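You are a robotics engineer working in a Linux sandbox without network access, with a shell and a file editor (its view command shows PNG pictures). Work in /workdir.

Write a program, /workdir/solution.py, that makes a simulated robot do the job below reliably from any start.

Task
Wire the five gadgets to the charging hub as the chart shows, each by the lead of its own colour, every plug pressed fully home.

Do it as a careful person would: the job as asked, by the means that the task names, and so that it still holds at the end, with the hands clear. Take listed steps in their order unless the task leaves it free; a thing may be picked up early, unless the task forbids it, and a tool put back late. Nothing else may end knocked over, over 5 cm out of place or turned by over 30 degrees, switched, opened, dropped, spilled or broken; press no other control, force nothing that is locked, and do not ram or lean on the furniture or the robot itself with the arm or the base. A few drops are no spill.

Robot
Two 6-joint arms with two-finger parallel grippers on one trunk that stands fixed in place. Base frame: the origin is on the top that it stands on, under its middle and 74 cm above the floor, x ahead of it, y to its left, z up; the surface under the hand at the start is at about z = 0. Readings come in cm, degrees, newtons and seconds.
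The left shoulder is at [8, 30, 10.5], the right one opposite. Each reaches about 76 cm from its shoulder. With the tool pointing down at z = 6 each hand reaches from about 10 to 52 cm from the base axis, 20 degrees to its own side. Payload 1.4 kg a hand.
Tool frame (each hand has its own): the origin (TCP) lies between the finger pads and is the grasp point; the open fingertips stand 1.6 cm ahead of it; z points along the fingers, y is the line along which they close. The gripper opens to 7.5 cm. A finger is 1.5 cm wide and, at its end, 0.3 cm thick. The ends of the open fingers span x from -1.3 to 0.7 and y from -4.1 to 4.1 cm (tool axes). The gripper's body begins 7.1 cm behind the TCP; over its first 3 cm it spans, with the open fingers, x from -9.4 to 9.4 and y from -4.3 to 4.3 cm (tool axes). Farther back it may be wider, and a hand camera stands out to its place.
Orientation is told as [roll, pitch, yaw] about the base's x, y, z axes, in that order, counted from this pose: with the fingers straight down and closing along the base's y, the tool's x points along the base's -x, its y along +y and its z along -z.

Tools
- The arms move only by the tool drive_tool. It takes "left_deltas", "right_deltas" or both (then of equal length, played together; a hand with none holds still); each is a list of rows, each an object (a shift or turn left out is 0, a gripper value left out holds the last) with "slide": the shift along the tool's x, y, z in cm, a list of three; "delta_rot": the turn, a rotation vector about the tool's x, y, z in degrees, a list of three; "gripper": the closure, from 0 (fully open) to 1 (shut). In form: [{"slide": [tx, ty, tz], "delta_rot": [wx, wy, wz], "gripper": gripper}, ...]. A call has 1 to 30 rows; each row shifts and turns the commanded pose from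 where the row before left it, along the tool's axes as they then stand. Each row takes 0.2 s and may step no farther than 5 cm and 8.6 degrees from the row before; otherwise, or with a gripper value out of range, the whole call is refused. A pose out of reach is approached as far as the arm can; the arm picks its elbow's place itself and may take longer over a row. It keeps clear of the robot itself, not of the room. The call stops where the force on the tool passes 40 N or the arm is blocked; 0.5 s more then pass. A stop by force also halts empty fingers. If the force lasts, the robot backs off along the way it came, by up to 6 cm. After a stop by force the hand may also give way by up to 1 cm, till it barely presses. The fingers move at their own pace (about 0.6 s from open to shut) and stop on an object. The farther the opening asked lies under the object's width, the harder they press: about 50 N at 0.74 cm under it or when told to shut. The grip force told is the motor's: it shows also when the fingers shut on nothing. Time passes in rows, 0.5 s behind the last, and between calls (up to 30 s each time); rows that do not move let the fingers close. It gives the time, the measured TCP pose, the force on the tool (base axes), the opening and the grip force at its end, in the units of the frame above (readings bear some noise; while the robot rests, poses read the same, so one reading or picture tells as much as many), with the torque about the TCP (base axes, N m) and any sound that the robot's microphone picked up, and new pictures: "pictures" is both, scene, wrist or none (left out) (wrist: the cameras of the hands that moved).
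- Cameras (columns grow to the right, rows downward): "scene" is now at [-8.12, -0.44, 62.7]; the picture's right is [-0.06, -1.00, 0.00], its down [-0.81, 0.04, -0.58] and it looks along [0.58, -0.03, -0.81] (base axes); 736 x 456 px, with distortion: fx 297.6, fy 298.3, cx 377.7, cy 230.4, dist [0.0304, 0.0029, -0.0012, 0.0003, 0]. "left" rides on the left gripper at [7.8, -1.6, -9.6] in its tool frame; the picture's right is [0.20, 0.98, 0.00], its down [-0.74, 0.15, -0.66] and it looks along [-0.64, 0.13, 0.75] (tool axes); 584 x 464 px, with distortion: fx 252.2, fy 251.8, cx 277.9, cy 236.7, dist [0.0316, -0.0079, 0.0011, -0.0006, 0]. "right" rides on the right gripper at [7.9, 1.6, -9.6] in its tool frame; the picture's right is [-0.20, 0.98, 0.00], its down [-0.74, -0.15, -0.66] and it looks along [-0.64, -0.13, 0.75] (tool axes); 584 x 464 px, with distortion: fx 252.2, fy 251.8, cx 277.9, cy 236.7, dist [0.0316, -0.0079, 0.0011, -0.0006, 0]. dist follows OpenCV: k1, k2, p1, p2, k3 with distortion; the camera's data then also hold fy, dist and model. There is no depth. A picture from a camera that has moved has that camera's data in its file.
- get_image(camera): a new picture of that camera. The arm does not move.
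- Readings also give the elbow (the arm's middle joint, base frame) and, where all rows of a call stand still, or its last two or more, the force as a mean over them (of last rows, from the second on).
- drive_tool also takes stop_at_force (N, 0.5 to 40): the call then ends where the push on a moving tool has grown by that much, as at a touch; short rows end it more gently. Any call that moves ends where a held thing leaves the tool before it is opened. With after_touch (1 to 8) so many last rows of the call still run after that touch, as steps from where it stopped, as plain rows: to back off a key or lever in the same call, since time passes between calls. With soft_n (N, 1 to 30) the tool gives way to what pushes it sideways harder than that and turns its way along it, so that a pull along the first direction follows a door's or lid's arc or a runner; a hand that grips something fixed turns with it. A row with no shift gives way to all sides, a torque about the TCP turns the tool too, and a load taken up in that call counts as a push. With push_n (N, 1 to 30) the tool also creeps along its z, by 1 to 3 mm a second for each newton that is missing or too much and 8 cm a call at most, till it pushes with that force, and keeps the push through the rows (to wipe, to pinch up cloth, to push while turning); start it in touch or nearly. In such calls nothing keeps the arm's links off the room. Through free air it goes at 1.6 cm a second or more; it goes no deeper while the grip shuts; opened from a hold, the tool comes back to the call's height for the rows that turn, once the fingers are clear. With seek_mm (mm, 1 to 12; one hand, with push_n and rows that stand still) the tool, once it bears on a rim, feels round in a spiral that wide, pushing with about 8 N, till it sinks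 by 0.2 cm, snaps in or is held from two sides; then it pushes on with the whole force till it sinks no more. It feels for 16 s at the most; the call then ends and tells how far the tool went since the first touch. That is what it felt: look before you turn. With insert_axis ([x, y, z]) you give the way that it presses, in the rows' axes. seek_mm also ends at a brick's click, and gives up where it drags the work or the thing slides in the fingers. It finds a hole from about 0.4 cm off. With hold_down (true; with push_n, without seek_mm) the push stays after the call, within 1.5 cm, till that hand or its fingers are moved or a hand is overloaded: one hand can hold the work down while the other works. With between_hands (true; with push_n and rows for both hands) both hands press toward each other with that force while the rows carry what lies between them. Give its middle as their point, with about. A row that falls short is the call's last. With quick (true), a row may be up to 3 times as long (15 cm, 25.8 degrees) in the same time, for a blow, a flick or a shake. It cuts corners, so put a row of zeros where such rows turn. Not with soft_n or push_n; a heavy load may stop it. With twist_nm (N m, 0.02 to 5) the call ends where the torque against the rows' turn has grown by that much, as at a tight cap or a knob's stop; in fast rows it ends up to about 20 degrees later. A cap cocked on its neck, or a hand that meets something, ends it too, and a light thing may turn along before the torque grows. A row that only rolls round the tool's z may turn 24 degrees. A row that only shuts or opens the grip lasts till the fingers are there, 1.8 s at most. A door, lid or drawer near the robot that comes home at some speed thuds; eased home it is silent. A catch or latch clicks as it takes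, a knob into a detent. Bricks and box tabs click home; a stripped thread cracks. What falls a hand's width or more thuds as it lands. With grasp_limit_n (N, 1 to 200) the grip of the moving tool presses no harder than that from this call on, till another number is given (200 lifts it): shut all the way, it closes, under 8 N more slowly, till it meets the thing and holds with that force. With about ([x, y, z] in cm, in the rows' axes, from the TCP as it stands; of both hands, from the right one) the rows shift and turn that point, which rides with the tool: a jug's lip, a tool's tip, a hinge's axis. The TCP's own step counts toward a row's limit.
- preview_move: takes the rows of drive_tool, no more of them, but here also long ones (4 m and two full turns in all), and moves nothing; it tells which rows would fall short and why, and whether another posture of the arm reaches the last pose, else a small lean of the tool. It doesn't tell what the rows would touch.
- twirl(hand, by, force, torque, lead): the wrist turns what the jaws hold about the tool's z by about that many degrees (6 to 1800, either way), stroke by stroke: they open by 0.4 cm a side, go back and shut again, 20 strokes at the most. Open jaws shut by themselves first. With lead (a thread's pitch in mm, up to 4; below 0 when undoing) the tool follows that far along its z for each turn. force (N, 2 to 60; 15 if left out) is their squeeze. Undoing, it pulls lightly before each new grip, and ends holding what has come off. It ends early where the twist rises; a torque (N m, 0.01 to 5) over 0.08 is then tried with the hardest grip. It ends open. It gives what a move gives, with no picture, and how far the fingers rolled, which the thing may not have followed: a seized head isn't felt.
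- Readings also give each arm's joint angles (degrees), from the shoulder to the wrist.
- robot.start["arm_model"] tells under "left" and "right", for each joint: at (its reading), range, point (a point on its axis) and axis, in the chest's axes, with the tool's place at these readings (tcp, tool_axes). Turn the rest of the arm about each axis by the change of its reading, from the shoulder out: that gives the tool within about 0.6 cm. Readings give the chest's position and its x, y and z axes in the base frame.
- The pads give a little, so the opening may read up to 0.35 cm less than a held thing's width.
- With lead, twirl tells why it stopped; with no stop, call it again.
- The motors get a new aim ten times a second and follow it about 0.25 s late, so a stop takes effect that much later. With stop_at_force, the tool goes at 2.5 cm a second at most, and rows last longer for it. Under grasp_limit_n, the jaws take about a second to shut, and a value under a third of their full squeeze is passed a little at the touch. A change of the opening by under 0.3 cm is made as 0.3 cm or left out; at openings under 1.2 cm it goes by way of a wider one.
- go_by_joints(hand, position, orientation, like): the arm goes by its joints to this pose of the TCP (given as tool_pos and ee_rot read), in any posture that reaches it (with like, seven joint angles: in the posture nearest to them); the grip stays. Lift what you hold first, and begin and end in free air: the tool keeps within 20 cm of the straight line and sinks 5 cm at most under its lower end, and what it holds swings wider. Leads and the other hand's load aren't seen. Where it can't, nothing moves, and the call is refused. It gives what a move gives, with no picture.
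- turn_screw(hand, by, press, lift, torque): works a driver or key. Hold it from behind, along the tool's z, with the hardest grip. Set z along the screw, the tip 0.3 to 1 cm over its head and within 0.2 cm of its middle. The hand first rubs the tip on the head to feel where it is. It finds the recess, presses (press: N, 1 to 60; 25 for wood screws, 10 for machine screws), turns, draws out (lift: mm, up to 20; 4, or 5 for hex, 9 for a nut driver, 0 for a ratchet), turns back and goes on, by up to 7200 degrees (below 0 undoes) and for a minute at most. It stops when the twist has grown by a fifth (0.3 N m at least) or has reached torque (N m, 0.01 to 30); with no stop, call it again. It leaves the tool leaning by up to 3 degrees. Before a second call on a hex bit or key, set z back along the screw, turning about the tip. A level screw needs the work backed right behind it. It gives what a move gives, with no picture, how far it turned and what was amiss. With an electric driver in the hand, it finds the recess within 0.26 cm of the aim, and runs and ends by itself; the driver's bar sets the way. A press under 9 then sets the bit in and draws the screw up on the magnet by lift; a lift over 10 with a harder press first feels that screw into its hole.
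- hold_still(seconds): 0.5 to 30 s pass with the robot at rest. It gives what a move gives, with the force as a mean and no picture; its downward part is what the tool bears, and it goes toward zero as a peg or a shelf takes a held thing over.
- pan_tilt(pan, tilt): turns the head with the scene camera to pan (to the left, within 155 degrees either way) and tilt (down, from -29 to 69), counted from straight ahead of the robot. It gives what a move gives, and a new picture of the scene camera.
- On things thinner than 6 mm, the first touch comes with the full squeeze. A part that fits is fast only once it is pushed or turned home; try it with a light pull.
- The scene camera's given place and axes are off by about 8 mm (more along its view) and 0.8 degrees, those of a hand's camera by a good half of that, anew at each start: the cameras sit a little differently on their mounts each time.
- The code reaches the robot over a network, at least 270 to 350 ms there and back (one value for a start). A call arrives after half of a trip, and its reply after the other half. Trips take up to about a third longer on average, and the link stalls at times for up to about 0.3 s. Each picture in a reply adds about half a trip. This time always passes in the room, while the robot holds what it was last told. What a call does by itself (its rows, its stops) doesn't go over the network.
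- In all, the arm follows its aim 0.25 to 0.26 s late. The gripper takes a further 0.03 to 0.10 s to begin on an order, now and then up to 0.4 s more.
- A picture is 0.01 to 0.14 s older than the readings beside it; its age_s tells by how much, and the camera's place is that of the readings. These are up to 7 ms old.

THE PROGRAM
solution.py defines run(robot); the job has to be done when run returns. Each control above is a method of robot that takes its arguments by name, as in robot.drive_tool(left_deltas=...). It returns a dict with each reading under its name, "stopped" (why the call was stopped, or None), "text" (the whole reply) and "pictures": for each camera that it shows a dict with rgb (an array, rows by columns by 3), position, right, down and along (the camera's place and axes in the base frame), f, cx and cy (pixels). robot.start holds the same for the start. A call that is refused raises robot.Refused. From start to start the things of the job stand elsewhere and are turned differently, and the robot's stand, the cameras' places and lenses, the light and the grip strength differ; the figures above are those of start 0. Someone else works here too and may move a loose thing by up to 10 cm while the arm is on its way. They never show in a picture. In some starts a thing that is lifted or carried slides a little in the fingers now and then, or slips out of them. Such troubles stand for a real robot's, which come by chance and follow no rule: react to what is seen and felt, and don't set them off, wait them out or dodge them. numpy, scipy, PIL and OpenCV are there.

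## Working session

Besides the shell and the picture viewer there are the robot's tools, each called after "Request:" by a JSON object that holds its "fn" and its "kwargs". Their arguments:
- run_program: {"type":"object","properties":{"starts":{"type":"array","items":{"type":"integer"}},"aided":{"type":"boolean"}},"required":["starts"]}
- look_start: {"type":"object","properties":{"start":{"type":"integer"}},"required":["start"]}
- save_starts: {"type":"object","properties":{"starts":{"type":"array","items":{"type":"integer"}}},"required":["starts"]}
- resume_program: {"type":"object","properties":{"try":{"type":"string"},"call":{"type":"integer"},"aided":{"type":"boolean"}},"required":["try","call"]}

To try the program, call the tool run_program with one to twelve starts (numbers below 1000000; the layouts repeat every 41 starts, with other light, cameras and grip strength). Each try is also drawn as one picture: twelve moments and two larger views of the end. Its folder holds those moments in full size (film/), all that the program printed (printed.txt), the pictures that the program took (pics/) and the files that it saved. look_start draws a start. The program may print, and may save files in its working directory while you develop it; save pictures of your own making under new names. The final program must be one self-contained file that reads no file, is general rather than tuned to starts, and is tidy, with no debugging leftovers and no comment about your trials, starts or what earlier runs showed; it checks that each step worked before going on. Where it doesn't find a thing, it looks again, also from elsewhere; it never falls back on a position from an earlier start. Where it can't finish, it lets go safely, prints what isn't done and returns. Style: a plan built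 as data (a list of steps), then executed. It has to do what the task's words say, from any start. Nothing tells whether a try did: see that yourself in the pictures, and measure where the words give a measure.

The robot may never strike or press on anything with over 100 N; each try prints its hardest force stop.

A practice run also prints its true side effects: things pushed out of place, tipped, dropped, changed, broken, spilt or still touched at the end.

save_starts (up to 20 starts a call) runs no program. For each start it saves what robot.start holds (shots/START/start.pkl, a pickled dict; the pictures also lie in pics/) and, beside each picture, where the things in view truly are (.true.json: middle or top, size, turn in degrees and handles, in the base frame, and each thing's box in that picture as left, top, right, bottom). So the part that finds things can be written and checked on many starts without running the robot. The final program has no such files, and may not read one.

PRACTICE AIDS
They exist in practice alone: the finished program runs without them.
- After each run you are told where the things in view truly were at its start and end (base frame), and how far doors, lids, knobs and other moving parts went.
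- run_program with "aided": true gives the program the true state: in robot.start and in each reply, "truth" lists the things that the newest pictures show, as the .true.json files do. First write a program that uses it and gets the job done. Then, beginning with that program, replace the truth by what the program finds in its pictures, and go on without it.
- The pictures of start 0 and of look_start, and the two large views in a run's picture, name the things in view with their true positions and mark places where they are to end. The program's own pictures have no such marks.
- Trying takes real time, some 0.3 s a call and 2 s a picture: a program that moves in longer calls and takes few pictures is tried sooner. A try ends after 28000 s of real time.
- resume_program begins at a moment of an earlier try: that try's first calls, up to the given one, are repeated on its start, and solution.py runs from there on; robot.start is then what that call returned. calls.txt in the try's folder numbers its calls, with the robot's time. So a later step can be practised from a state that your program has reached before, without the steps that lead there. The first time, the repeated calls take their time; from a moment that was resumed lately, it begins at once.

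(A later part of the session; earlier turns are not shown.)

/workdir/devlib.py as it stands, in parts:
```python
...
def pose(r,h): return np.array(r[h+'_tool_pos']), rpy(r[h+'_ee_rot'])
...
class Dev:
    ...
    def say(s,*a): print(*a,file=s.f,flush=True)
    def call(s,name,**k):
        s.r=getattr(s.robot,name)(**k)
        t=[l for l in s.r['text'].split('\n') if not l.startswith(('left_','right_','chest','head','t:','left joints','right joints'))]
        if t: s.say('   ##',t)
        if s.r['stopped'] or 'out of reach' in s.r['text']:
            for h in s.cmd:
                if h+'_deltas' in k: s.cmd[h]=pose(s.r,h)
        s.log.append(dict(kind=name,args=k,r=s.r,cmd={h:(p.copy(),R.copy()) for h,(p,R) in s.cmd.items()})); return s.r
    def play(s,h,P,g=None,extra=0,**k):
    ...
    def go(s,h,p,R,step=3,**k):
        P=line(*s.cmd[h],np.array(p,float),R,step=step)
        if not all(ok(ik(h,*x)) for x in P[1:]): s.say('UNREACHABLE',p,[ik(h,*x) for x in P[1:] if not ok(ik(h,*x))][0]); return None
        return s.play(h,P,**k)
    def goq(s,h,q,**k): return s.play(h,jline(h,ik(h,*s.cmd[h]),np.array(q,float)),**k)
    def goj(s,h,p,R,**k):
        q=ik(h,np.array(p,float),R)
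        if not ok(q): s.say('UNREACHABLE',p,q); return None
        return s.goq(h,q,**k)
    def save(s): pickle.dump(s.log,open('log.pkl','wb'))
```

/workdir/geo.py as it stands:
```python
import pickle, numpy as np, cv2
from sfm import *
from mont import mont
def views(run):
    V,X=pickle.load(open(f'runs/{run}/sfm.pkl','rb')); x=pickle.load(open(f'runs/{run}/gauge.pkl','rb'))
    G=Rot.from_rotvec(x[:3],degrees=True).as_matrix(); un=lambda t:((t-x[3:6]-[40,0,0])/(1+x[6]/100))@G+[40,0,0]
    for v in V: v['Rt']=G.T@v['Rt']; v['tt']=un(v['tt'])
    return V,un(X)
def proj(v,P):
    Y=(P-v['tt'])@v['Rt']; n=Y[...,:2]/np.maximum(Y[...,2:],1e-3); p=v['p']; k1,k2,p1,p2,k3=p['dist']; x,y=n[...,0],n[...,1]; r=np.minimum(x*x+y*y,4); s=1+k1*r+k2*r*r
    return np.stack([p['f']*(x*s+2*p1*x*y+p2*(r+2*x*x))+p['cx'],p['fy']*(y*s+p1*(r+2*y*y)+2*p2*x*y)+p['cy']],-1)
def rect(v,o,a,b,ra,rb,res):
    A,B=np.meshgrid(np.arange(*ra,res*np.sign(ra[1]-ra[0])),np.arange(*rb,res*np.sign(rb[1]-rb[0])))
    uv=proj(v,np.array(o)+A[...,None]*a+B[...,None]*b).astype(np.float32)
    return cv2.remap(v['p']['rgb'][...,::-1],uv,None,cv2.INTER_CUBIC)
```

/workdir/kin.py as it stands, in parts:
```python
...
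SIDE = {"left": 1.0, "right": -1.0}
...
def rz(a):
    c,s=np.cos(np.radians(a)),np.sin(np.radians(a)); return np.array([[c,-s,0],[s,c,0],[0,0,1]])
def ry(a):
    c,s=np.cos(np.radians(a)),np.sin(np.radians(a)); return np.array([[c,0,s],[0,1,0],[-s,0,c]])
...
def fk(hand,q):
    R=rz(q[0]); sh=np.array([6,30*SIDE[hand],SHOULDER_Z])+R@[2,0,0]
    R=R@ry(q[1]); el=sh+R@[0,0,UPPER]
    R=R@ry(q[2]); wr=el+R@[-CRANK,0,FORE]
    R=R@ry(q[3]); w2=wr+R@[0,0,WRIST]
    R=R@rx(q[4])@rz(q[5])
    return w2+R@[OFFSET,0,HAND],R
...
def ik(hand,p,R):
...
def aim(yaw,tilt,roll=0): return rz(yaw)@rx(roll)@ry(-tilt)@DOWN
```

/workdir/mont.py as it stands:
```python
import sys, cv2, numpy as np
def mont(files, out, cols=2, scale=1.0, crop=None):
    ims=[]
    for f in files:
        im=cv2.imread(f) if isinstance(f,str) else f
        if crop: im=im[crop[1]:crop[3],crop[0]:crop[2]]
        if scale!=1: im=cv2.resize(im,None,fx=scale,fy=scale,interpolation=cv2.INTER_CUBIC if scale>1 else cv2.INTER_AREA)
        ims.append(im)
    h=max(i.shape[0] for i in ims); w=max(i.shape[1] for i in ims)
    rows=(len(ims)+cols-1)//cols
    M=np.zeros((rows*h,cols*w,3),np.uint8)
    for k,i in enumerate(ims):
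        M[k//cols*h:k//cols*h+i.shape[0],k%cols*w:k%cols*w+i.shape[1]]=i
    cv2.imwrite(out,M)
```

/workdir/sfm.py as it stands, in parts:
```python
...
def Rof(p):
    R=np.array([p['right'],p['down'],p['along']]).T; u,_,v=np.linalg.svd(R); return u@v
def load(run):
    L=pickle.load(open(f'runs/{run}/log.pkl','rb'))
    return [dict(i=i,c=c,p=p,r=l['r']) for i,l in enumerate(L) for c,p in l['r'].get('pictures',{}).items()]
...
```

View /workdir/v/a.png

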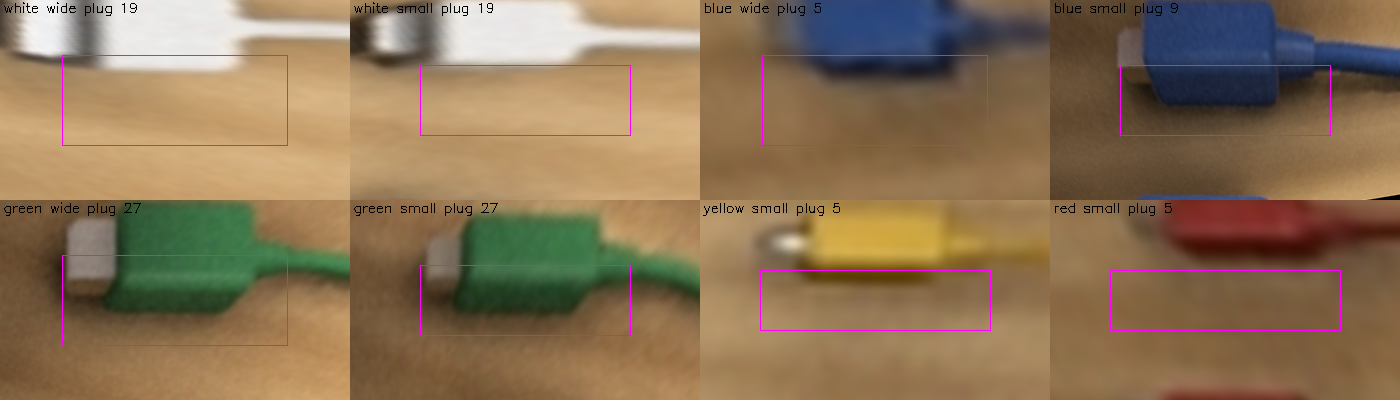

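```bash
cd /workdir; cat > tips.py <<'E'
from geo import *
out=[]
for h in('left','right'):
    S=[];P=[]
    for s in list(range(41))+[70]:
        if s==29: continue
        d=pickle.load(open(f'shots/{s}/start.pkl','rb')); p=d['pictures'][h]; S.append(p['rgb'])
    S=np.array(S); m=np.percentile(S.max(3),75,axis=0); out.append(cv2.cvtColor(m.astype(np.uint8),cv2.COLOR_GRAY2BGR))
    tp,R=pose(d,h); v=dict(p=p,tt=R.T@(p['position']-tp),Rt=R.T@Rof(p)); print(h,v['tt'],v['Rt'].T.round(4).tolist())
    im=cv2.resize(np.median(S,0).astype(np.uint8)[...,::-1],None,fx=2,fy=2)
    for y in(-3.75,3.75,0):
        for x,z,c in[(-1.3,1.6,(255,0,0)),(.7,1.6,(0,0,255)),(0,0,(0,255,0)),(-.3,1.6,(0,255,255))]:
            uv=proj(v,np.array([x,y,z])); cv2.circle(im,tuple((uv*2+.5).astype(int)),2,c,-1)
    out[-1]=im[300:800,60:1060]
mont(out,'v/a.png',2,0.8)
E
python3 tips.py
```

```text
left [ 7.78 -1.58 -9.53] [[0.2048, 0.9788, -0.0003], [-0.7378, 0.1542, -0.6572], [-0.6432, 0.1348, 0.7537]]
right [ 7.87  1.57 -9.59] [[-0.2025, 0.9793, -0.0004], [-0.738, -0.1528, -0.6573], [-0.6438, -0.1328, 0.7536]]
```

View /workdir/v/a.png

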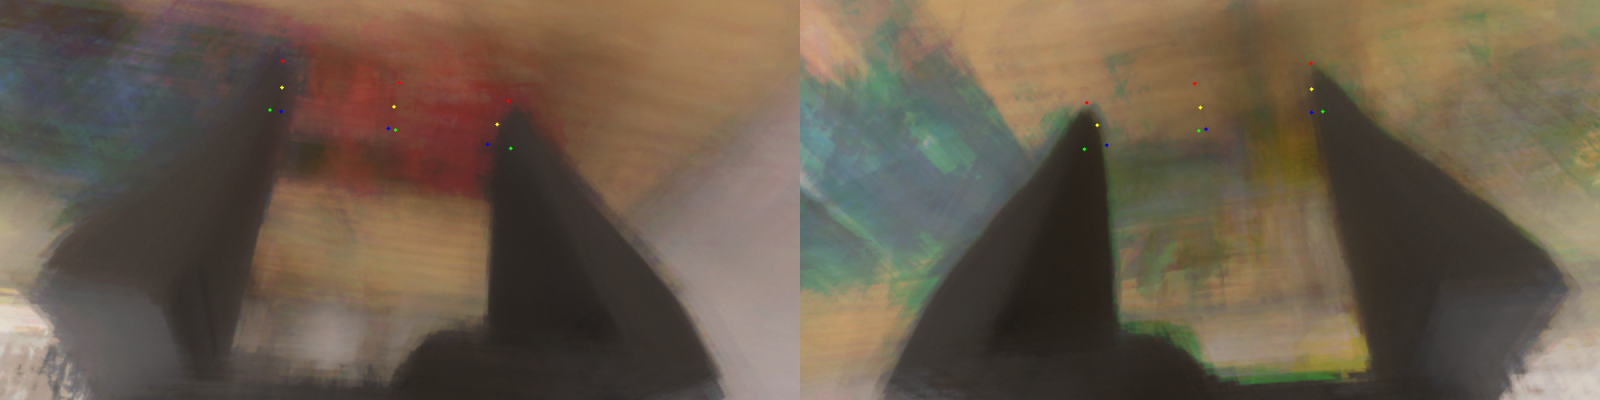

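```bash
cd /workdir; cat > cal0.py <<'E'
from geo import *
V,X=views('006_start0')
G=ry(-0.9); un=lambda t:G@(t-[40,0,-.87])+[39.1,0,0]
cal={}
for h in('left','right'):
    W=[v for v in V if v['c']==h and v['nin']>40]
    S=np.array([v['p']['rgb'].max(2) for v in W]); m=np.percentile(S,75,axis=0)<95
    tips=[]
    for c0,c1 in((170,270),(320,400)):
        ys,xs=np.nonzero(m[150:260,c0:c1]); y=ys.min(); tips.append((xs[ys<=y+1].mean()+c0,y+150))
    for v in W:
        v['q']=ik(h,*pose(v['r'],h)); p,R=fk(h,v['q']); v['cR']=R.T@v['R']; v['ct']=R.T@(v['t']-p)
    cR=Rot.from_matrix([v['cR'] for v in W]).mean().as_matrix(); ct=np.mean([v['ct'] for v in W],0)
    def pred(a,v):
        p,R=fk(h,v['q']+a[:6]); B=Rot.from_rotvec([a[15],a[16],0],degrees=True).as_matrix()
        Rc=B@R@Rot.from_rotvec(a[6:9],degrees=True).as_matrix()@cR; tc=B@(p+R@(ct+a[9:12])-[6,30*SIDE[h],0])+[6,30*SIDE[h],0]+a[12:15]
        return np.r_[Rot.from_matrix(G@v['Rt']@Rc.T).as_rotvec(degrees=True),un(v['tt'])-tc]
    def ft(a):
        v=dict(p=W[0]['p'],tt=ct+a[9:12],Rt=Rot.from_rotvec(a[6:9],degrees=True).as_matrix()@cR)
        return (proj(v,np.array([[.55,-3.85,1.6],[.55,3.85,1.6]]))-tips).ravel()
    sig=np.r_[[3]*6+[.3]*3+[.3]*3+[1]*3+[.5]*2]
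    s=least_squares(lambda x:np.r_[np.ravel([pred(x,v)/([.2]*3+[.1]*3) for v in W]),x/sig,ft(x)],np.zeros(17),loss='soft_l1')
    print(h,tips,s.x,np.std([pred(s.x,v) for v in W],0),ft(s.x)); cal[h]=(s.x,cR,ct)
    print(cR.T.round(4).tolist(),ct.round(3))
pickle.dump(cal,open('cal0.pkl','wb'))
E
python3 cal0.py
cat >> devlib.py <<'E'
class Cal:
    def __init__(s,d): s.d=d; s.c=pickle.load(open('/workdir/cal0.pkl','rb'))
    def B(s,h): a=s.c[h][0]; return Rot.from_rotvec([a[15],a[16],0],degrees=True).as_matrix(),np.array([6,30*SIDE[h],0]),a
    def true(s,h,p,R):
        B,o,a=s.B(h); p,R=fk(h,ik(h,p,R)+a[:6]); return B@(p-o)+o+a[12:15],B@R
    def read(s,h,p,R):
        B,o,a=s.B(h); return fk(h,ik(h,B.T@(np.array(p)-a[12:15]-o)+o,B.T@R)-a[:6])
    def now(s,h): return s.true(h,*pose(s.d.r,h))
    def settle(s,h,p,R,n=3,**k):
        "drive the measured pose to the true pose p,R"
        qt=ik(h,*s.read(h,p,R))
        for i in range(n):
            e=qt-ik(h,*pose(s.d.r,h)); qc=ik(h,*s.d.cmd[h])
            s.d.play(h,[s.d.cmd[h],fk(h,qc+e)],**(k if i==n-1 else {}))
            s.d.say('     true err',np.round(s.now(h)[0]-p,2),'q err',np.round(qt-ik(h,*pose(s.d.r,h)),2),'lead',np.round(ik(h,*s.d.cmd[h])-ik(h,*pose(s.d.r,h)),2))
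E
cat > solution.py <<'E'
import sys; sys.path.insert(0,'/workdir')
from devlib import *
def run(robot):
    d=Dev(robot); c=Cal(d)
    for h,s in(('left',1),('right',-1)):
        d.goj(h,[30,30*s,24],aim(0,30))
        if h=='right': d.goq(h,[0,-70,130,60,0,0])
    h='left'; R=aim(80,40); ax=rz(80)[:,0]
    grip=np.array([29.6,34.5,0.5])-ax*0.3
    tcp=grip-R@[-.2,0,1.0]
    d.goj(h,*c.read(h,tcp+[0,0,10],R),g=0.5)
    d.go(h,*c.read(h,tcp+[0,0,2.5],R)); c.settle(h,tcp+[0,0,2.5],R,2,pictures='wrist')
    for k in range(7):
        p,Rc=d.cmd[h]; d.go(h,p+[0,0,-1.6 if k==0 else -.3],Rc,extra=2); d.say('   z true',np.round(c.now(h)[0]-tcp,2))
    d.call('get_image',camera='left')
    d.go(h,*d.cmd[h],g=1.0,extra=3,pictures='wrist')
    p,Rc=d.cmd[h]; d.go(h,p+[0,0,5],Rc,pictures='wrist')
    R=aim(0,40); sock=np.array([44.05,4.4+7.2,2.65]); tcp=sock-R@[-.2,0,1.0]-[2.55,0,0]
    d.goj(h,*c.read(h,tcp+[-3,0,2],R),pictures='both')
    d.go(h,*c.read(h,tcp+[-.7,0,0],R)); c.settle(h,tcp+[-.7,0,0],R,4,pictures='wrist')
    d.save()
E
```

```text
left [(np.float64(202.5), np.int64(189)), (np.float64(349.0), np.int64(194))] [-0.59  0.42  0.13 -3.76 -0.79  2.49 -0.09  0.17  0.46 -0.24  0.13  0.02 -0.9  -0.03  0.14  0.24 -0.77] [0.11 0.24 0.46 0.11 0.12 0.08] [ 0.44 -1.71  0.07 17.67]
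[[0.2015, 0.9795, -0.0004], [-0.7389, 0.1517, -0.6565], [-0.643, 0.1326, 0.7543]] [ 7.77 -1.59 -9.56]
right [(np.float64(213.33333333333334), np.int64(209)), (np.float64(356.6666666666667), np.int64(183))] [-1.75  0.4   1.01 -3.08 -2.85 -1.19 -0.12  0.38 -0.01 -0.4  -0.33 -0.4  -0.91  0.12  0.22 -0.08 -0.95] [0.09 0.26 0.38 0.07 0.12 0.1 ] [-0.13 -0.09 -0.39  0.18]
[[-0.2044, 0.9789, -0.0003], [-0.7383, -0.1543, -0.6566], [-0.6427, -0.134, 0.7543]] [ 7.94  1.56 -9.53]
```

Request:
{"fn": "run_program", "kwargs": {"starts": [0], "aided": true}}

```text
start 0: the program ran to its end; ended at 37 s after 23 calls; force stops 0; side effects: blue plug a is still touched; picture: runs/007_start0/film.png
truly, at the start (base frame, cm): red lead middle [21.7, 26.8, 0.2]; red small plug middle [23.9, 40.2, 0.6], turned 0.0 degrees; blue lead middle [30.1, 24.4, 0.2]; blue wide plug middle [29.6, 34.5, 0.5], turned -10.0 degrees; blue small plug middle [33.9, 33.6, 0.5], turned -10.0 degrees; white lead middle [24.0, -9.8, 0.2]; white wide plug middle [21.2, -0.1, 0.5], turned 4.0 degrees; white small plug middle [25.6, 0.0, 0.5], turned 4.0 degrees; yellow lead middle [15.7, -26.2, 0.2]; yellow wide plug middle [13.3, -12.3, 0.5], turned 1.0 degrees; yellow small plug middle [17.7, -12.2, 0.6], turned 1.0 degrees; green lead middle [35.9, -27.3, 0.2]; green wide plug middle [37.0, -13.8, 0.5], turned 12.0 degrees; green small plug middle [41.3, -13.0, 0.5], turned 12.0 degrees; emergency lantern middle [45.6, -22.6, 7.5], turned -85.0 degrees; pocket radio middle [45.0, 32.5, 4.3], turned -94.0 degrees
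truly, at the end (base frame, cm): red lead middle [21.7, 26.8, 0.2]; red wide plug middle [19.5, 40.2, 0.5], turned 0.0 degrees; red small plug middle [23.9, 40.2, 0.6], turned 0.0 degrees; blue lead middle [31.2, 10.6, 0.7]; blue wide plug middle [41.1, 11.4, 2.3], turned -91.0 degrees; blue small plug middle [32.5, 20.2, 0.5], turned -5.0 degrees; white lead middle [24.0, -9.8, 0.2]; white wide plug middle [21.2, -0.1, 0.5], turned 4.0 degrees; white small plug middle [25.6, 0.0, 0.5], turned 4.0 degrees; yellow lead middle [15.7, -26.2, 0.2]; yellow wide plug middle [13.3, -12.3, 0.5], turned 1.0 degrees; yellow small plug middle [17.7, -12.2, 0.6], turned 1.0 degrees; green lead middle [35.9, -27.3, 0.2]; green wide plug middle [37.0, -13.8, 0.5], turned 12.0 degrees; green small plug middle [41.3, -13.0, 0.5], turned 12.0 degrees; battery pack middle [47.0, 20.5, 6.9], turned -87.0 degrees
```

```bash
cd /workdir; R=$(ls -d runs/* | tail -1); echo $R; cut -c1-170 $R/log.txt | tail -n +4; cat > last.py <<'E'
import sys,glob,pickle
from mont import *
def pics(run):
    L=pickle.load(open(f'{run}/log.pkl','rb'))
    return [(i,c,np.ascontiguousarray(p['rgb'][...,::-1])) for i,l in enumerate(L) for c,p in l['r'].get('pictures',{}).items() if i>0]
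def zoom(c,im):
    if c=='scene': return cv2.resize(im[120:320,200:500],(540,360),interpolation=cv2.INTER_CUBIC)
    return cv2.resize(im[110:290,145:415][::-1,::-1],(540,360),interpolation=cv2.INTER_CUBIC)
if __name__=='__main__':
    run=sorted(glob.glob('runs/*'))[-1]; I=pics(run); print([(i,c) for i,c,_ in I])
    mont([zoom(c,im) for i,c,im in I][-9:],'v/a.png',3)
E
python3 last.py
```

```text
runs/007_start0
4 l [29.14 33.72 10.8 ] err [ 0.16 -0.07  0.33] [2.4, -38.3, 80.8] F [1.9, 1.3, 1.3] w 3.8 0.1 9.1
5 l [29.11 33.68  3.3 ] err [ 0.05 -0.06  0.34] [2.6, -38.4, 80.7] F [0.4, 0.1, 1.4] w 3.8 0.0 10.6
6 l [29.05 33.73  2.96] err [-0.01  0.02  0.22] [3.2, -38.7, 80.7] F [0.0, 0.5, 0.9] w 3.8 0.1 11.7
     true err [-0.06  0.08 -0.12] q err [-0.26 -0.1  -0.16  0.18 -0.14 -0.1 ] lead [-0.44  0.59  0.2  -0.26 -0.57 -0.59]
7 l [29.12 33.66  3.08] err [-0.07  0.02  0.08] [3.1, -38.7, 80.8] F [-1.5, 0.4, 1.1] w 3.8 0.1 12.9
     true err [-0.05  0.01 -0.14] q err [-0.09 -0.15 -0.16  0.14 -0.15  0.16] lead [-0.53  0.43  0.04 -0.11 -0.72 -0.43]
8 l [29.12 33.66  1.48] err [ 0.17 -0.04  0.32] [3.0, -38.8, 80.9] F [0.2, -0.4, 1.7] w 3.8 0.0 14.6
   z true [ 0.19 -0.05  1.  ]
9 l [29.12 33.66  1.18] err [ 0.09 -0.07  0.29] [3.0, -38.8, 80.9] F [-0.2, 0.2, 1.5] w 3.8 0.1 16.0
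   z true [ 0.11 -0.08  0.67]
10 l [29.12 33.66  0.88] err [ 0.11 -0.05  0.49] [3.0, -38.8, 80.9] F [-0.5, -0.8, 3.3] w 3.78 0.0 17.5
   z true [ 0.13 -0.06  0.57]
11 l [29.12 33.66  0.58] err [ 0.1  -0.01  0.78] [3.0, -39.1, 80.7] F [-0.2, -1.3, 6.8] w 3.78 0.0 19.0
   z true [ 0.12 -0.02  0.56]
12 l [29.12 33.66  0.28] err [0.12 0.03 1.06] [3.0, -39.2, 80.7] F [-1.1, -1.9, 8.4] w 3.78 0.1 20.5
   z true [0.14 0.02 0.54]
13 l [ 2.912e+01  3.366e+01 -2.000e-02] err [0.12 0.05 1.35] [3.0, -39.8, 80.4] F [-2.7, -2.9, 11.1] w 3.78 0.1 22.0
   z true [0.13 0.03 0.54]
14 l [29.12 33.66 -0.32] err [0.12 0.06 1.64] [3.0, -39.9, 80.3] F [-2.8, -4.9, 14.5] w 3.76 0.2 23.5
   z true [0.13 0.04 0.53]
   ## ['taken']
16 l [29.12 33.66 -0.32] err [0.19 0.06 1.62] [2.8, -40.2, 80.0] F [-1.9, -3.7, 11.7] w 1.7 50.3 26.0
17 l [29.12 33.66  4.68] err [-0.26  0.16 -0.34] [4.5, -40.0, 79.2] F [-0.4, 0.2, -2.2] w 1.7 50.3 27.5
18 l [37.67 12.36  4.46] err [-0.37  0.47 -0.07] [0.2, -35.6, 3.1] F [-1.9, 1.7, -0.9] w 1.7 49.9 30.7
19 l [39.93 12.32  2.43] err [-0.57  0.29 -0.08] [0.1, -35.5, 2.4] F [-2.3, 1.3, -0.1] w 1.7 50.2 32.4
20 l [40.51 12.03  2.51] err [-0.6   0.27 -0.09] [-0.8, -36.2, 2.8] F [-2.3, 0.5, -0.8] w 1.7 49.7 33.4
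     true err [-0.03 -0.02 -0.01] q err [ 0.03  0.04 -0.07  0.04  0.02  0.23] lead [ 0.24  0.61 -0.61 -1.05  0.37  0.64]
21 l [40.53 12.05  2.52] err [-0.62  0.25 -0.1 ] [-0.8, -36.2, 2.8] F [-2.6, 0.7, -0.5] w 1.7 50.6 34.5
     true err [-0.03 -0.02 -0.01] q err [ 0.03  0.04 -0.07  0.04  0.02  0.23] lead [ 0.27  0.65 -0.68 -1.    0.39  0.88]
22 l [40.56 12.07  2.53] err [-0.43  0.14 -0.04] [-0.7, -36.3, 2.3] F [0.2, -0.4, -0.1] w 1.7 50.2 35.6
     true err [ 0.19 -0.11  0.07] q err [-0.05 -0.27  0.41  0.08 -0.14 -0.31] lead [ 0.22  0.38 -0.27 -0.92  0.25  0.57]
23 l [40.36 12.18  2.47] err [-0.14 -0.03  0.03] [-0.9, -36.5, 2.4] F [-0.8, 0.9, 0.2] w 1.7 49.9 36.7
     true err [ 0.28 -0.17  0.08] q err [-0.06 -0.31  0.39  0.41 -0.17 -0.32] lead [ 0.16  0.07  0.11 -0.51  0.08  0.24]
[(7, 'left'), (15, 'left'), (16, 'left'), (17, 'left'), (18, 'scene'), (18, 'left'), (23, 'left')]
```

View /workdir/v/a.png

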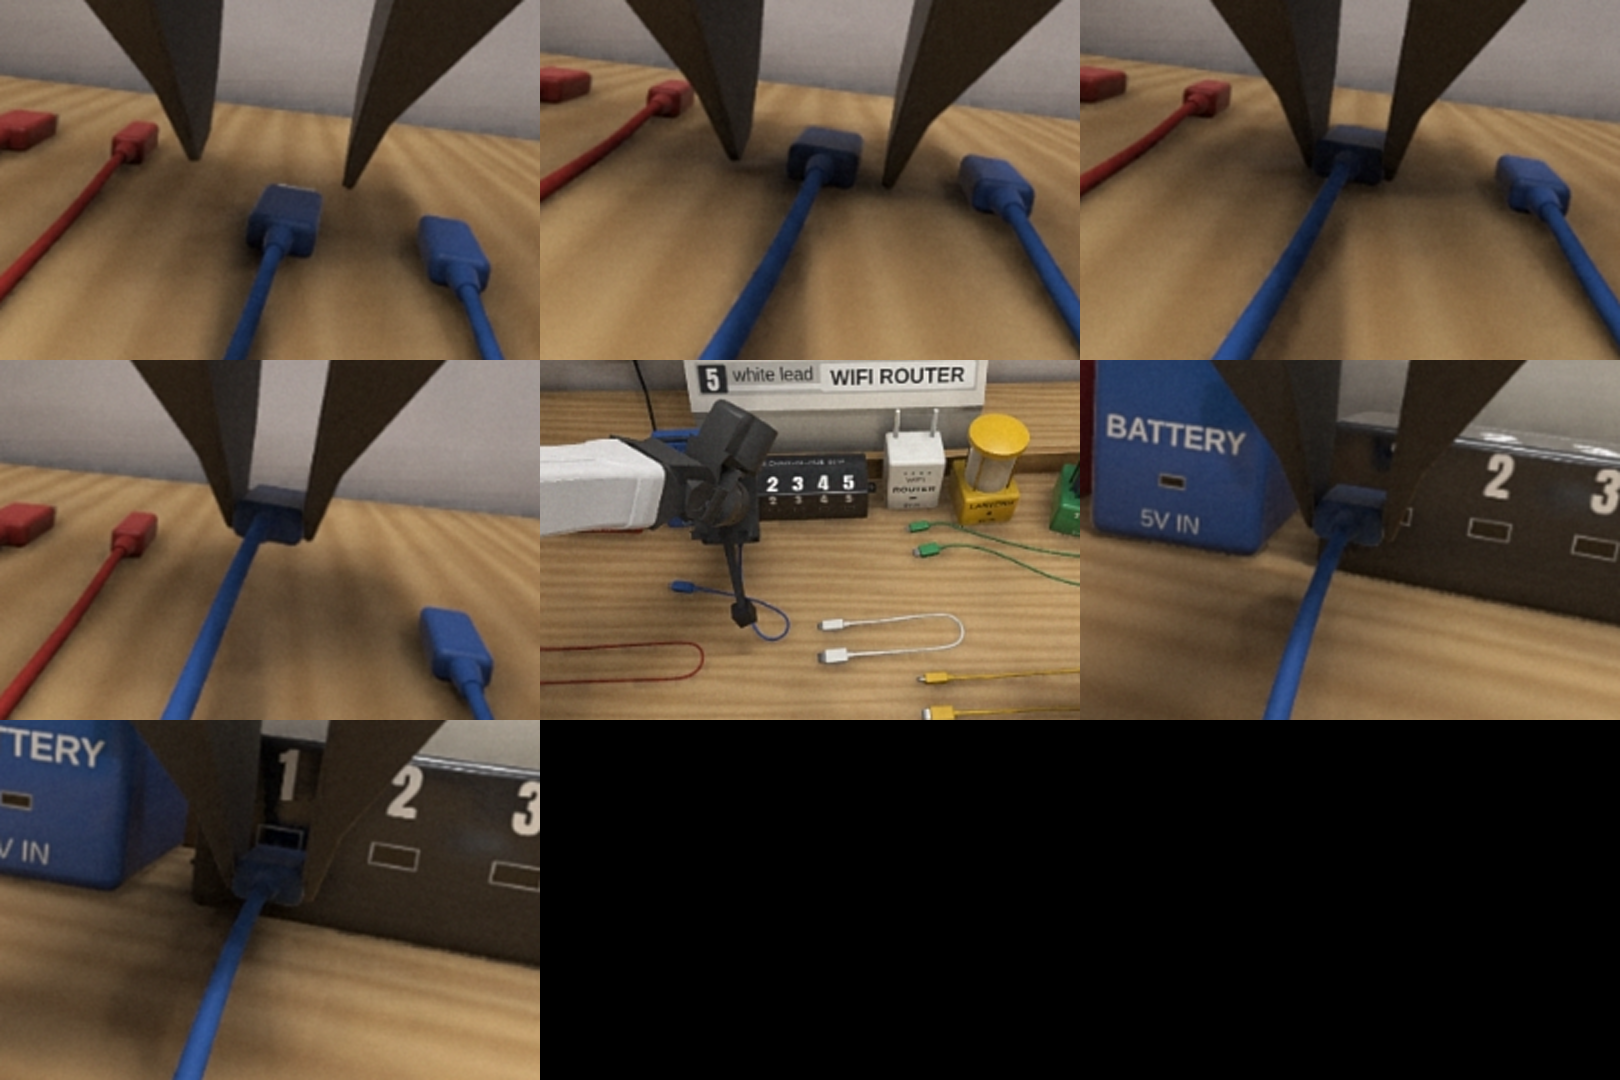

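```bash
cd /workdir; cat >> devlib.py <<'E'
def resume(d,run,call):
    L=pickle.load(open(f'/workdir/runs/{run}/log.pkl','rb')); d.cmd=L[call]['cmd']
def tru(d,name):
    for t in d.r.get('truth',[]):
        if t['name']==name: return t['centre'],t['yaw'],t['tilt']
class Creep:
    def __init__(s,d,c,h):
        s.d,s.c,s.h=d,c,h; s.lead={1:np.array([.55,.55,.5,.3,.55,.65]),-1:np.array([-.5,-.5,-.6,-1.0,-.65,-.6])}
    def to(s,p,R,n=2,learn=True,quiet=False,**k):
        d,h=s.d,s.h; qt=ik(h,*s.c.read(h,p,R)); q=ik(h,*pose(d.r,h)); qc=ik(h,*d.cmd[h]); e=qt-q
        lead=np.where(e>0,s.lead[1],s.lead[-1]); lead=np.where(abs(e)<.05,(s.lead[1]+s.lead[-1])/2,lead)
        P=[d.cmd[h]]+[fk(h,q+e*i/n+lead) for i in range(1,n+1)]
        d.play(h,P,**k); q2=ik(h,*pose(d.r,h)); l=ik(h,*d.cmd[h])-q2
        if learn:
            for j in range(6):
                if abs(e[j])>=.05: sg=1 if e[j]>0 else -1; s.lead[sg][j]+=.7*(l[j]-s.lead[sg][j])
        d.say('     true err',np.round(s.c.now(h)[0]-p,2),'e',np.round(e,1),'left',np.round(qt-q2,2))
E
cat > solution.py <<'E'
import sys; sys.path.insert(0,'/workdir')
from devlib import *
np.set_printoptions(suppress=True,linewidth=200)
def run(robot):
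    d=Dev(robot); c=Cal(d); resume(d,'007_start0',23); h='left'; k=Creep(d,c,h)
    R=aim(0,40); sock=np.array([44.05,4.4+7.2,2.65]); tcp=sock-R@[-.2,0,1.0]-[2.55,0,0]+[0,.05,.25]
    for dy,dz in [(0,0),(.2,0),(-.2,0),(0,.2),(0,-.2)]:
        t=tcp+[0,dy,dz]; d.say('TRIAL',dy,dz)
        k.to(t+[-2,0,0],R,4,learn=False)
        k.to(t+[-1,0,0],R); k.to(t+[-.6,0,0],R); k.to(t+[-.3,0,0],R,pictures='wrist'); d.say('   truth',tru(d,'blue wide plug'))
        k.to(t+[.6,0,0],R,3,learn=False)
        for i in range(3):
            p,Rc=d.cmd[h]; d.go(h,p+[.6,0,0],Rc,step=.2,extra=2,pictures='wrist' if i==2 else 'none'); d.say('     pos',np.round(c.now(h)[0]-t,2))
        d.say('   truth',tru(d,'blue wide plug'))
        p,Rc=d.cmd[h]; d.go(h,p+[-4.5,0,0],Rc,step=.5); d.say('     pos',np.round(c.now(h)[0]-t,2))
    d.save()
E
```

```text
(no output)
```

Request:
{"fn": "resume_program", "kwargs": {"try": "runs/007_start0", "call": 23, "aided": true}}

```text
start 0: the program ran to its end; ended at 121 s after 45 calls; force stops 0; side effects: blue plug a is still touched; picture: runs/008_start0/film.png
truly, at the start (base frame, cm): red lead middle [21.7, 26.8, 0.2]; red small plug middle [23.9, 40.2, 0.6], turned 0.0 degrees; blue lead middle [30.1, 24.4, 0.2]; blue wide plug middle [29.6, 34.5, 0.5], turned -10.0 degrees; blue small plug middle [33.9, 33.6, 0.5], turned -10.0 degrees; white lead middle [24.0, -9.8, 0.2]; white wide plug middle [21.2, -0.1, 0.5], turned 4.0 degrees; white small plug middle [25.6, 0.0, 0.5], turned 4.0 degrees; yellow lead middle [15.7, -26.2, 0.2]; yellow wide plug middle [13.3, -12.3, 0.5], turned 1.0 degrees; yellow small plug middle [17.7, -12.2, 0.6], turned 1.0 degrees; green lead middle [35.9, -27.3, 0.2]; green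 wide plug middle [37.0, -13.8, 0.5], turned 12.0 degrees; green small plug middle [41.3, -13.0, 0.5], turned 12.0 degrees; emergency lantern middle [45.6, -22.6, 7.5], turned -85.0 degrees; pocket radio middle [45.0, 32.5, 4.3], turned -94.0 degrees
truly, at the end (base frame, cm): red lead middle [21.7, 26.8, 0.2]; red wide plug middle [19.5, 40.2, 0.5], turned 0.0 degrees; red small plug middle [23.9, 40.2, 0.6], turned 0.0 degrees; blue lead middle [30.8, 10.4, 0.7]; blue wide plug middle [40.2, 11.5, 2.1], turned -90.0 degrees; blue small plug middle [32.6, 20.2, 0.5], turned -4.0 degrees; white lead middle [24.0, -9.8, 0.2]; white wide plug middle [21.2, -0.1, 0.5], turned 4.0 degrees; white small plug middle [25.6, 0.0, 0.5], turned 4.0 degrees; yellow lead middle [15.7, -26.2, 0.2]; yellow wide plug middle [13.3, -12.3, 0.5], turned 1.0 degrees; yellow small plug middle [17.7, -12.2, 0.6], turned 1.0 degrees; green lead middle [35.9, -27.3, 0.2]; green wide plug middle [37.0, -13.8, 0.5], turned 12.0 degrees; green small plug middle [41.3, -13.0, 0.5], turned 12.0 degrees; battery pack middle [47.0, 20.5, 6.9], turned -87.0 degrees
```

```bash
cd /workdir; R=$(ls -d runs/* | tail -1); echo $R; sed -E 's/^([0-9]+) l \[[^]]*\] err \[[^]]*\]/\1/; s/ w 1.7 [0-9.]+ [0-9.]+$//; s/ +/ /g' $R/log.txt | cut -c1-150 | awk '/^ (pos|true)/{printf "%s",$0;next}{printf "\n%s",$0}'; python3 last.py
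```

```text
runs/008_start0

TRIAL 0 0
1 [-0.6, -36.4, 2.6] F [2.1, -1.2, -0.4] true err [-0.05 -0.15 -0.16] e [-1.2 -2.7 2.5 1. -0.8 -1.4] left [ 0.32 -0.19 -0.26 0.51 0.29 0.32]
2 [-0.7, -36.1, 2.5] F [-2.8, 0.5, -0.4] true err [-0.02 0.23 -0.04] e [ 1.3 1.5 -2.1 0.4 0.8 1.2] left [-0.36 0.25 -0.39 0.21 -0.3 -0.33]
3 [-0.4, -36.2, 2.5] F [-2.8, 1.8, -0.8] true err [0.05 0.01 0.02] e [ 0. 0.9 -1.2 0.2 -0.1 -0. ] left [ 0.04 -0.13 0.23 -0.22 0.23 0.04]
4 [-0.6, -35.9, 2.2] F [-3.5, 1.0, -0.1] true err [-0.1 -0.06 -0.11] e [ 0.3 0.4 -0.3 -0.2 0.4 0.3] left [ 0.07 -0.11 -0.03 -0.08 -0.22 -0.16]
 truth ([41.1, 11.6, 2.3], -91.0, 88)
5 [-0.2, -33.9, 1.7] F [-5.4, 1.3, -0.4] true err [-0.95 0.02 -0.5 ] e [ 0.9 1.4 -1.8 -0. 0.2 0.6] left [ 0.32 0. -0.17 -2.02 -0.91 0.24]
6 [0.2, -32.7, 1.1] F [-5.6, 0.9, -0.3] pos [-0.26 0.09 -0.78]
7 [0.5, -31.3, 0.7] F [-5.8, 0.8, 0.2] pos [-0.25 0.09 -1.05]
8 [0.9, -30.1, 0.2] F [-7.5, 1.1, 0.1] pos [-0.17 0.12 -1.32]
 truth ([41.1, 11.7, 0.9], -92.0, 83)
9 [-0.4, -35.6, 2.1] F [3.3, -2.3, -0.2] pos [-1.68 0. -0.21]
TRIAL 0.2 0
10 [-1.1, -36.4, 2.8] F [2.2, -1.0, -0.9] true err [-0.04 -0.3 -0.04] e [-0.2 -1.3 1.2 -0.4 -0.4 -0.3] left [ 0.37 -0.08 -0.11 0.44 -0. 0.44]
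11 [-0.3, -36.1, 2.7] F [-3.2, 1.5, -0.1] true err [-0. 0.06 0.01] e [ 1.3 1.6 -2. 0.4 0.6 1.3] left [ 0.06 -0.12 0.28 -0.48 0.37 0.28]
12 [-0.8, -36.4, 2.6] F [-2.5, 0.9, 0.8] true err [ 0.11 -0.03 0.1 ] e [ 0.4 0.5 -0.5 -0.5 0.6 0.6] left [-0.04 0.03 0.1 0.14 0. -0.09]
13 [-0.8, -36.0, 2.6] F [-3.5, 1.0, 0.4] true err [-0.09 -0.02 -0.09] e [ 0.2 0.5 -0.5 0.1 0.2 0.2] left [ 0.03 0.01 -0.16 0.02 -0.14 0.09]
 truth ([41.1, 11.8, 2.3], -90.0, 89)
14 [-0.4, -34.2, 1.8] F [-5.3, 1.5, -0.3] true err [-0.92 0.08 -0.48] e [ 0.8 1.5 -1.9 0.1 0.3 0.8] left [ 0.23 0.26 -0.59 -1.49 -0.91 0.12]
15 [0.1, -32.8, 1.2] F [-5.7, 1.1, -0.1] pos [-0.28 0.08 -0.71]
16 [0.4, -31.5, 0.7] F [-6.3, 1.2, -0.2] pos [-0.24 0.12 -1.09]
17 [0.7, -30.2, 0.3] F [-6.3, 1.0, 0.3] pos [-0.19 0.16 -1.33]
 truth ([41.1, 12.0, 0.9], -92.0, 83)
18 [-0.4, -35.2, 2.0] F [2.4, -0.4, 0.3] pos [-1.81 0.06 -0.38]
TRIAL -0.2 0
19 [-0.5, -35.7, 2.4] F [1.0, -0.4, -0.8] true err [-0.16 -0.15 -0.32] e [-1.1 -0.6 0.1 -0. -1.2 -1.1] left [ 0.24 -0.5 0.03 -0.08 -0.15 0.31]
20 [-0.7, -36.2, 2.8] F [-2.1, 1.1, -0.2] true err [ 0.16 -0.01 0.04] e [ 1.2 1.1 -1.8 -0.2 0.4 1.2] left [-0.13 -0.25 0.38 -0.13 0.01 0.12]
21 [-0.7, -36.2, 2.8] F [-1.8, 0.4, 0.0] true err [ 0.06 -0.01 -0.05] e [ 0.3 0.4 -0.4 -0.1 0.2 0.5] left [-0.02 -0.19 0.1 0.06 0.08 0.21]
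22 [-0.4, -36.0, 2.2] F [-1.3, 0.3, -0.6] true err [-0.15 0.11 -0.06] e [ 0.3 0.3 -0.5 0.1 0.2 0.5] left [-0.01 0.19 -0.29 -0.09 -0.05 -0.22]
 truth ([41.1, 11.5, 2.4], -90.0, 89)
23 [0.0, -34.3, 1.3] F [-5.0, 0.6, 0.9] true err [-0.95 0.01 -0.53] e [ 0.8 1.7 -2.1 -0. 0.4 0.5] left [ 0.45 0.14 -0.58 -1.4 -0.69 -0.08]
24 [0.2, -33.2, 0.8] F [-5.9, 0.4, 1.1] pos [-0.3 0.04 -0.66]
25 [0.5, -31.7, 0.3] F [-6.9, 1.4, 0.1] pos [-0.25 0.05 -1.03]
26 [0.6, -30.4, -0.2] F [-7.8, 0.3, -0.7] pos [-0.21 0.12 -1.32]
 truth ([41.1, 11.5, 0.9], -93.0, 83)
27 [-0.5, -35.7, 1.7] F [2.5, -1.1, -0.6] pos [-1.6 0.04 -0.26]
TRIAL 0 0.2
28 [-0.8, -36.3, 2.2] F [3.0, -1.2, -0.7] true err [ 0.13 -0.28 -0.04] e [-0.4 -1.4 0.7 0.6 -0.8 -0.9] left [ 0.16 -0.4 0.28 0.36 -0.22 -0.2 ]
29 [-0.6, -36.1, 2.4] F [-1.0, 1.4, -0.4] true err [-0.1 0.14 -0.06] e [ 1.1 1.3 -1.6 0.3 0.3 0.7] left [-0.13 0.24 -0.42 0.15 -0.15 -0.2 ]
30 [-0.6, -36.2, 2.5] F [-2.3, 1.8, -1.2] true err [ 0.02 0.01 -0.03] e [ 0.2 0.9 -1.2 0.1 0.1 0.1] left [-0.01 -0.05 -0.02 0.07 0.03 -0.04]
31 [-0.7, -36.0, 2.3] F [-3.4, 1.2, -0.9] true err [-0.09 -0.08 0.05] e [ 0.3 0.4 -0.6 0.1 0.2 0.2] left [ 0.1 0.09 0.1 -0.29 -0.19 -0.09]
 truth ([41.2, 11.5, 2.7], -91.0, 89)
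32 [-0.1, -34.6, 1.5] F [-8.3, 2.0, 5.9] true err [-0.91 -0.07 0.07] e [ 0.9 1.6 -1.7 -0.2 0.3 0.6] left [ 0.59 0.73 0.08 -2.42 -0.45 0.12]
33 [0.2, -33.6, 0.9] F [-10.7, 0.9, 6.6] pos [-0.28 -0.06 0.14]
34 [0.5, -32.5, 0.5] F [-12.8, 0.7, 7.6] pos [-0.23 -0.08 0.21]
35 [0.6, -31.4, 0.0] F [-13.9, 1.9, 10.9] pos [-0.17 -0.06 0.28]
 truth ([41.2, 11.6, 2.8], -92.0, 84)
36 [-0.9, -36.1, 2.1] F [1.7, -2.0, -1.3] pos [-1.4 -0.18 -0.1 ]
TRIAL 0 -0.2
37 [-0.8, -36.4, 2.4] F [1.9, -1.8, 0.4] true err [ 0.05 -0.25 -0.05] e [-0.6 -0.7 1.6 -0.5 -0.8 -0.9] left [ 0.26 -0.25 0.05 0.44 -0.02 0.05]
38 [-0.5, -36.3, 2.5] F [-2.6, 1.7, -1.0] true err [ 0.06 -0. -0.05] e [ 1.2 1.4 -1.8 0.4 0.5 0.9] left [ 0.02 -0.16 0.02 0.17 0.16 -0.02]
39 [-0.7, -36.5, 2.7] F [-1.0, 0.2, -0.3] true err [ 0.08 -0.03 0.09] e [ 0.4 0.5 -0.7 0.2 0.4 0.3] left [0.05 0.05 0.01 0.19 0.23 0.08]
40 [-0.6, -35.9, 2.3] F [-3.3, 1.2, -0.4] true err [-0.11 -0.07 -0.07] e [ 0.3 0.5 -0.6 0.2 0.4 0.3] left [ 0.11 -0.08 0.05 -0.22 -0.15 -0.03]
 truth ([41.1, 11.5, 2.1], -90.0, 89)
41 [-0.3, -34.1, 1.5] F [-5.3, 1.3, 0.1] true err [-0.93 -0.06 -0.51] e [ 0.9 1.4 -1.7 -0.2 0.3 0.7] left [ 0.4 0.04 -0.34 -1.62 -0.96 0.06]
42 [0.0, -32.8, 0.9] F [-6.0, 0.3, 0.9] pos [-0.27 -0.05 -0.66]
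43 [0.2, -31.6, 0.5] F [-6.6, 1.0, 0.4] pos [-0.23 -0.02 -1.04]
44 [0.5, -30.4, 0.2] F [-8.6, 0.6, 1.2] pos [-0.19 -0.05 -1.31]
 truth ([41.1, 11.6, 0.7], -92.0, 83)
45 [-0.9, -36.1, 2.4] F [1.7, -0.5, -0.4] pos [-1.48 -0.21 -0.09][(4, 'left'), (8, 'left'), (13, 'left'), (17, 'left'), (22, 'left'), (26, 'left'), (31, 'left'), (35, 'left'), (40, 'left'), (44, 'left')]
```

```bash
cd /workdir; python3 - <<'E'
from last import *
I=pics('runs/008_start0'); D={i:im for i,c,im in I}
z=lambda im: np.clip(255*(cv2.resize(im[140:260,205:345][::-1,::-1],None,fx=4,fy=4,interpolation=cv2.INTER_CUBIC)/255.)**.6,0,255).astype(np.uint8)
mont([z(D[i]) for i in (4,31,35)],'v/a.png',3)
E
```

```text
(no output)
```

View /workdir/v/a.png

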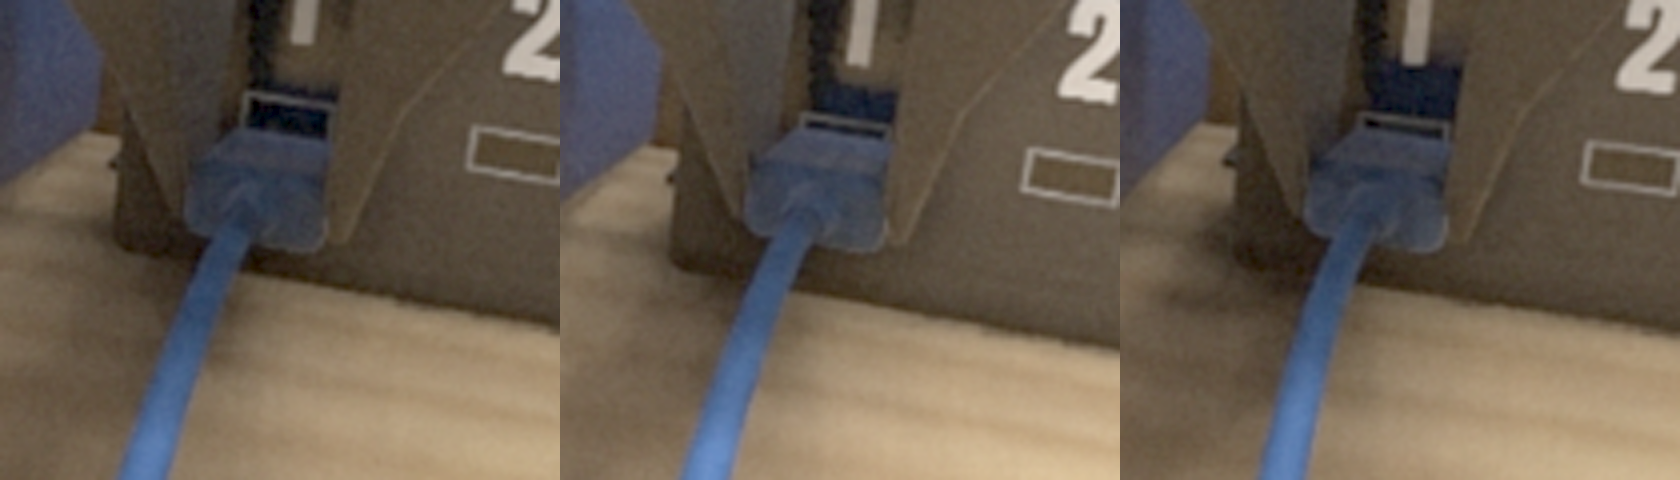

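```bash
cd /workdir; cat >> kin.py <<'E'
def jac(hand,q,pt=np.zeros(3)):
    p,R=fk(hand,q); p=p+R@pt; J=np.zeros((6,6))
    for j in range(6):
        p2,R2=fk(hand,q+np.eye(6)[j]*1e-3); J[:3,j]=(p2+R2@pt-p)/1e-3; J[3:,j]=Rot.from_matrix(R2@R.T).as_rotvec(degrees=True)/1e-3
    return J
E
python3 - <<'E'
from devlib import *
np.set_printoptions(precision=2,suppress=True,linewidth=170)
for runs,h in ((['007_start0','008_start0'],'left'),(['006_start0'],'left'),(['006_start0'],'right'),(['006_start21'],'left'),(['006_start21'],'right')):
    A=[];T=[];D=[]
    for run in runs:
        L=pickle.load(open(f'runs/{run}/log.pkl','rb'))
        for a,l in zip(L,L[1:]):
            if h+'_deltas' not in l.get('args',{}): continue
            r=l['r']; q=ik(h,*pose(r,h)); J=jac(h,q); lead=ik(h,*l['cmd'][h])-q
            tau=-(J[:3].T@np.array(r[h+'_wrist_force'])/100*57.3+J[3:].T@np.array(r[h+'_torque']))
            A.append(lead);T.append(tau);D.append(q-ik(h,*pose(a['r'],h)))
    A=np.array(A);T=np.array(T);D=np.array(D); print(runs,h)
    for j in range(6):
        c=np.polyfit(A[:,j],T[:,j],1); print('  j',j,'kp Nm/deg %.3f  (%.1f Nm/rad) off %.2f resid %.2f'%(c[0],c[0]*57.3,c[1],np.std(np.polyval(c,A[:,j])-T[:,j])),' lead+',np.percentile(A[D[:,j]>1,j],[20,50,80]) if (D[:,j]>1).any() else'',' lead-',np.percentile(A[D[:,j]<-1,j],[20,50,80]))
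E
```

```text
Traceback (most recent call last):
  File "<stdin>", line 11, in <module>
  File "/workdir/devlib.py", line 4, in pose
    def pose(r,h): return np.array(r[h+'_tool_pos']), rpy(r[h+'_ee_rot'])
                                   ~^^^^^^^^^^^^^^^
KeyError: 'left_tool_pos'
```

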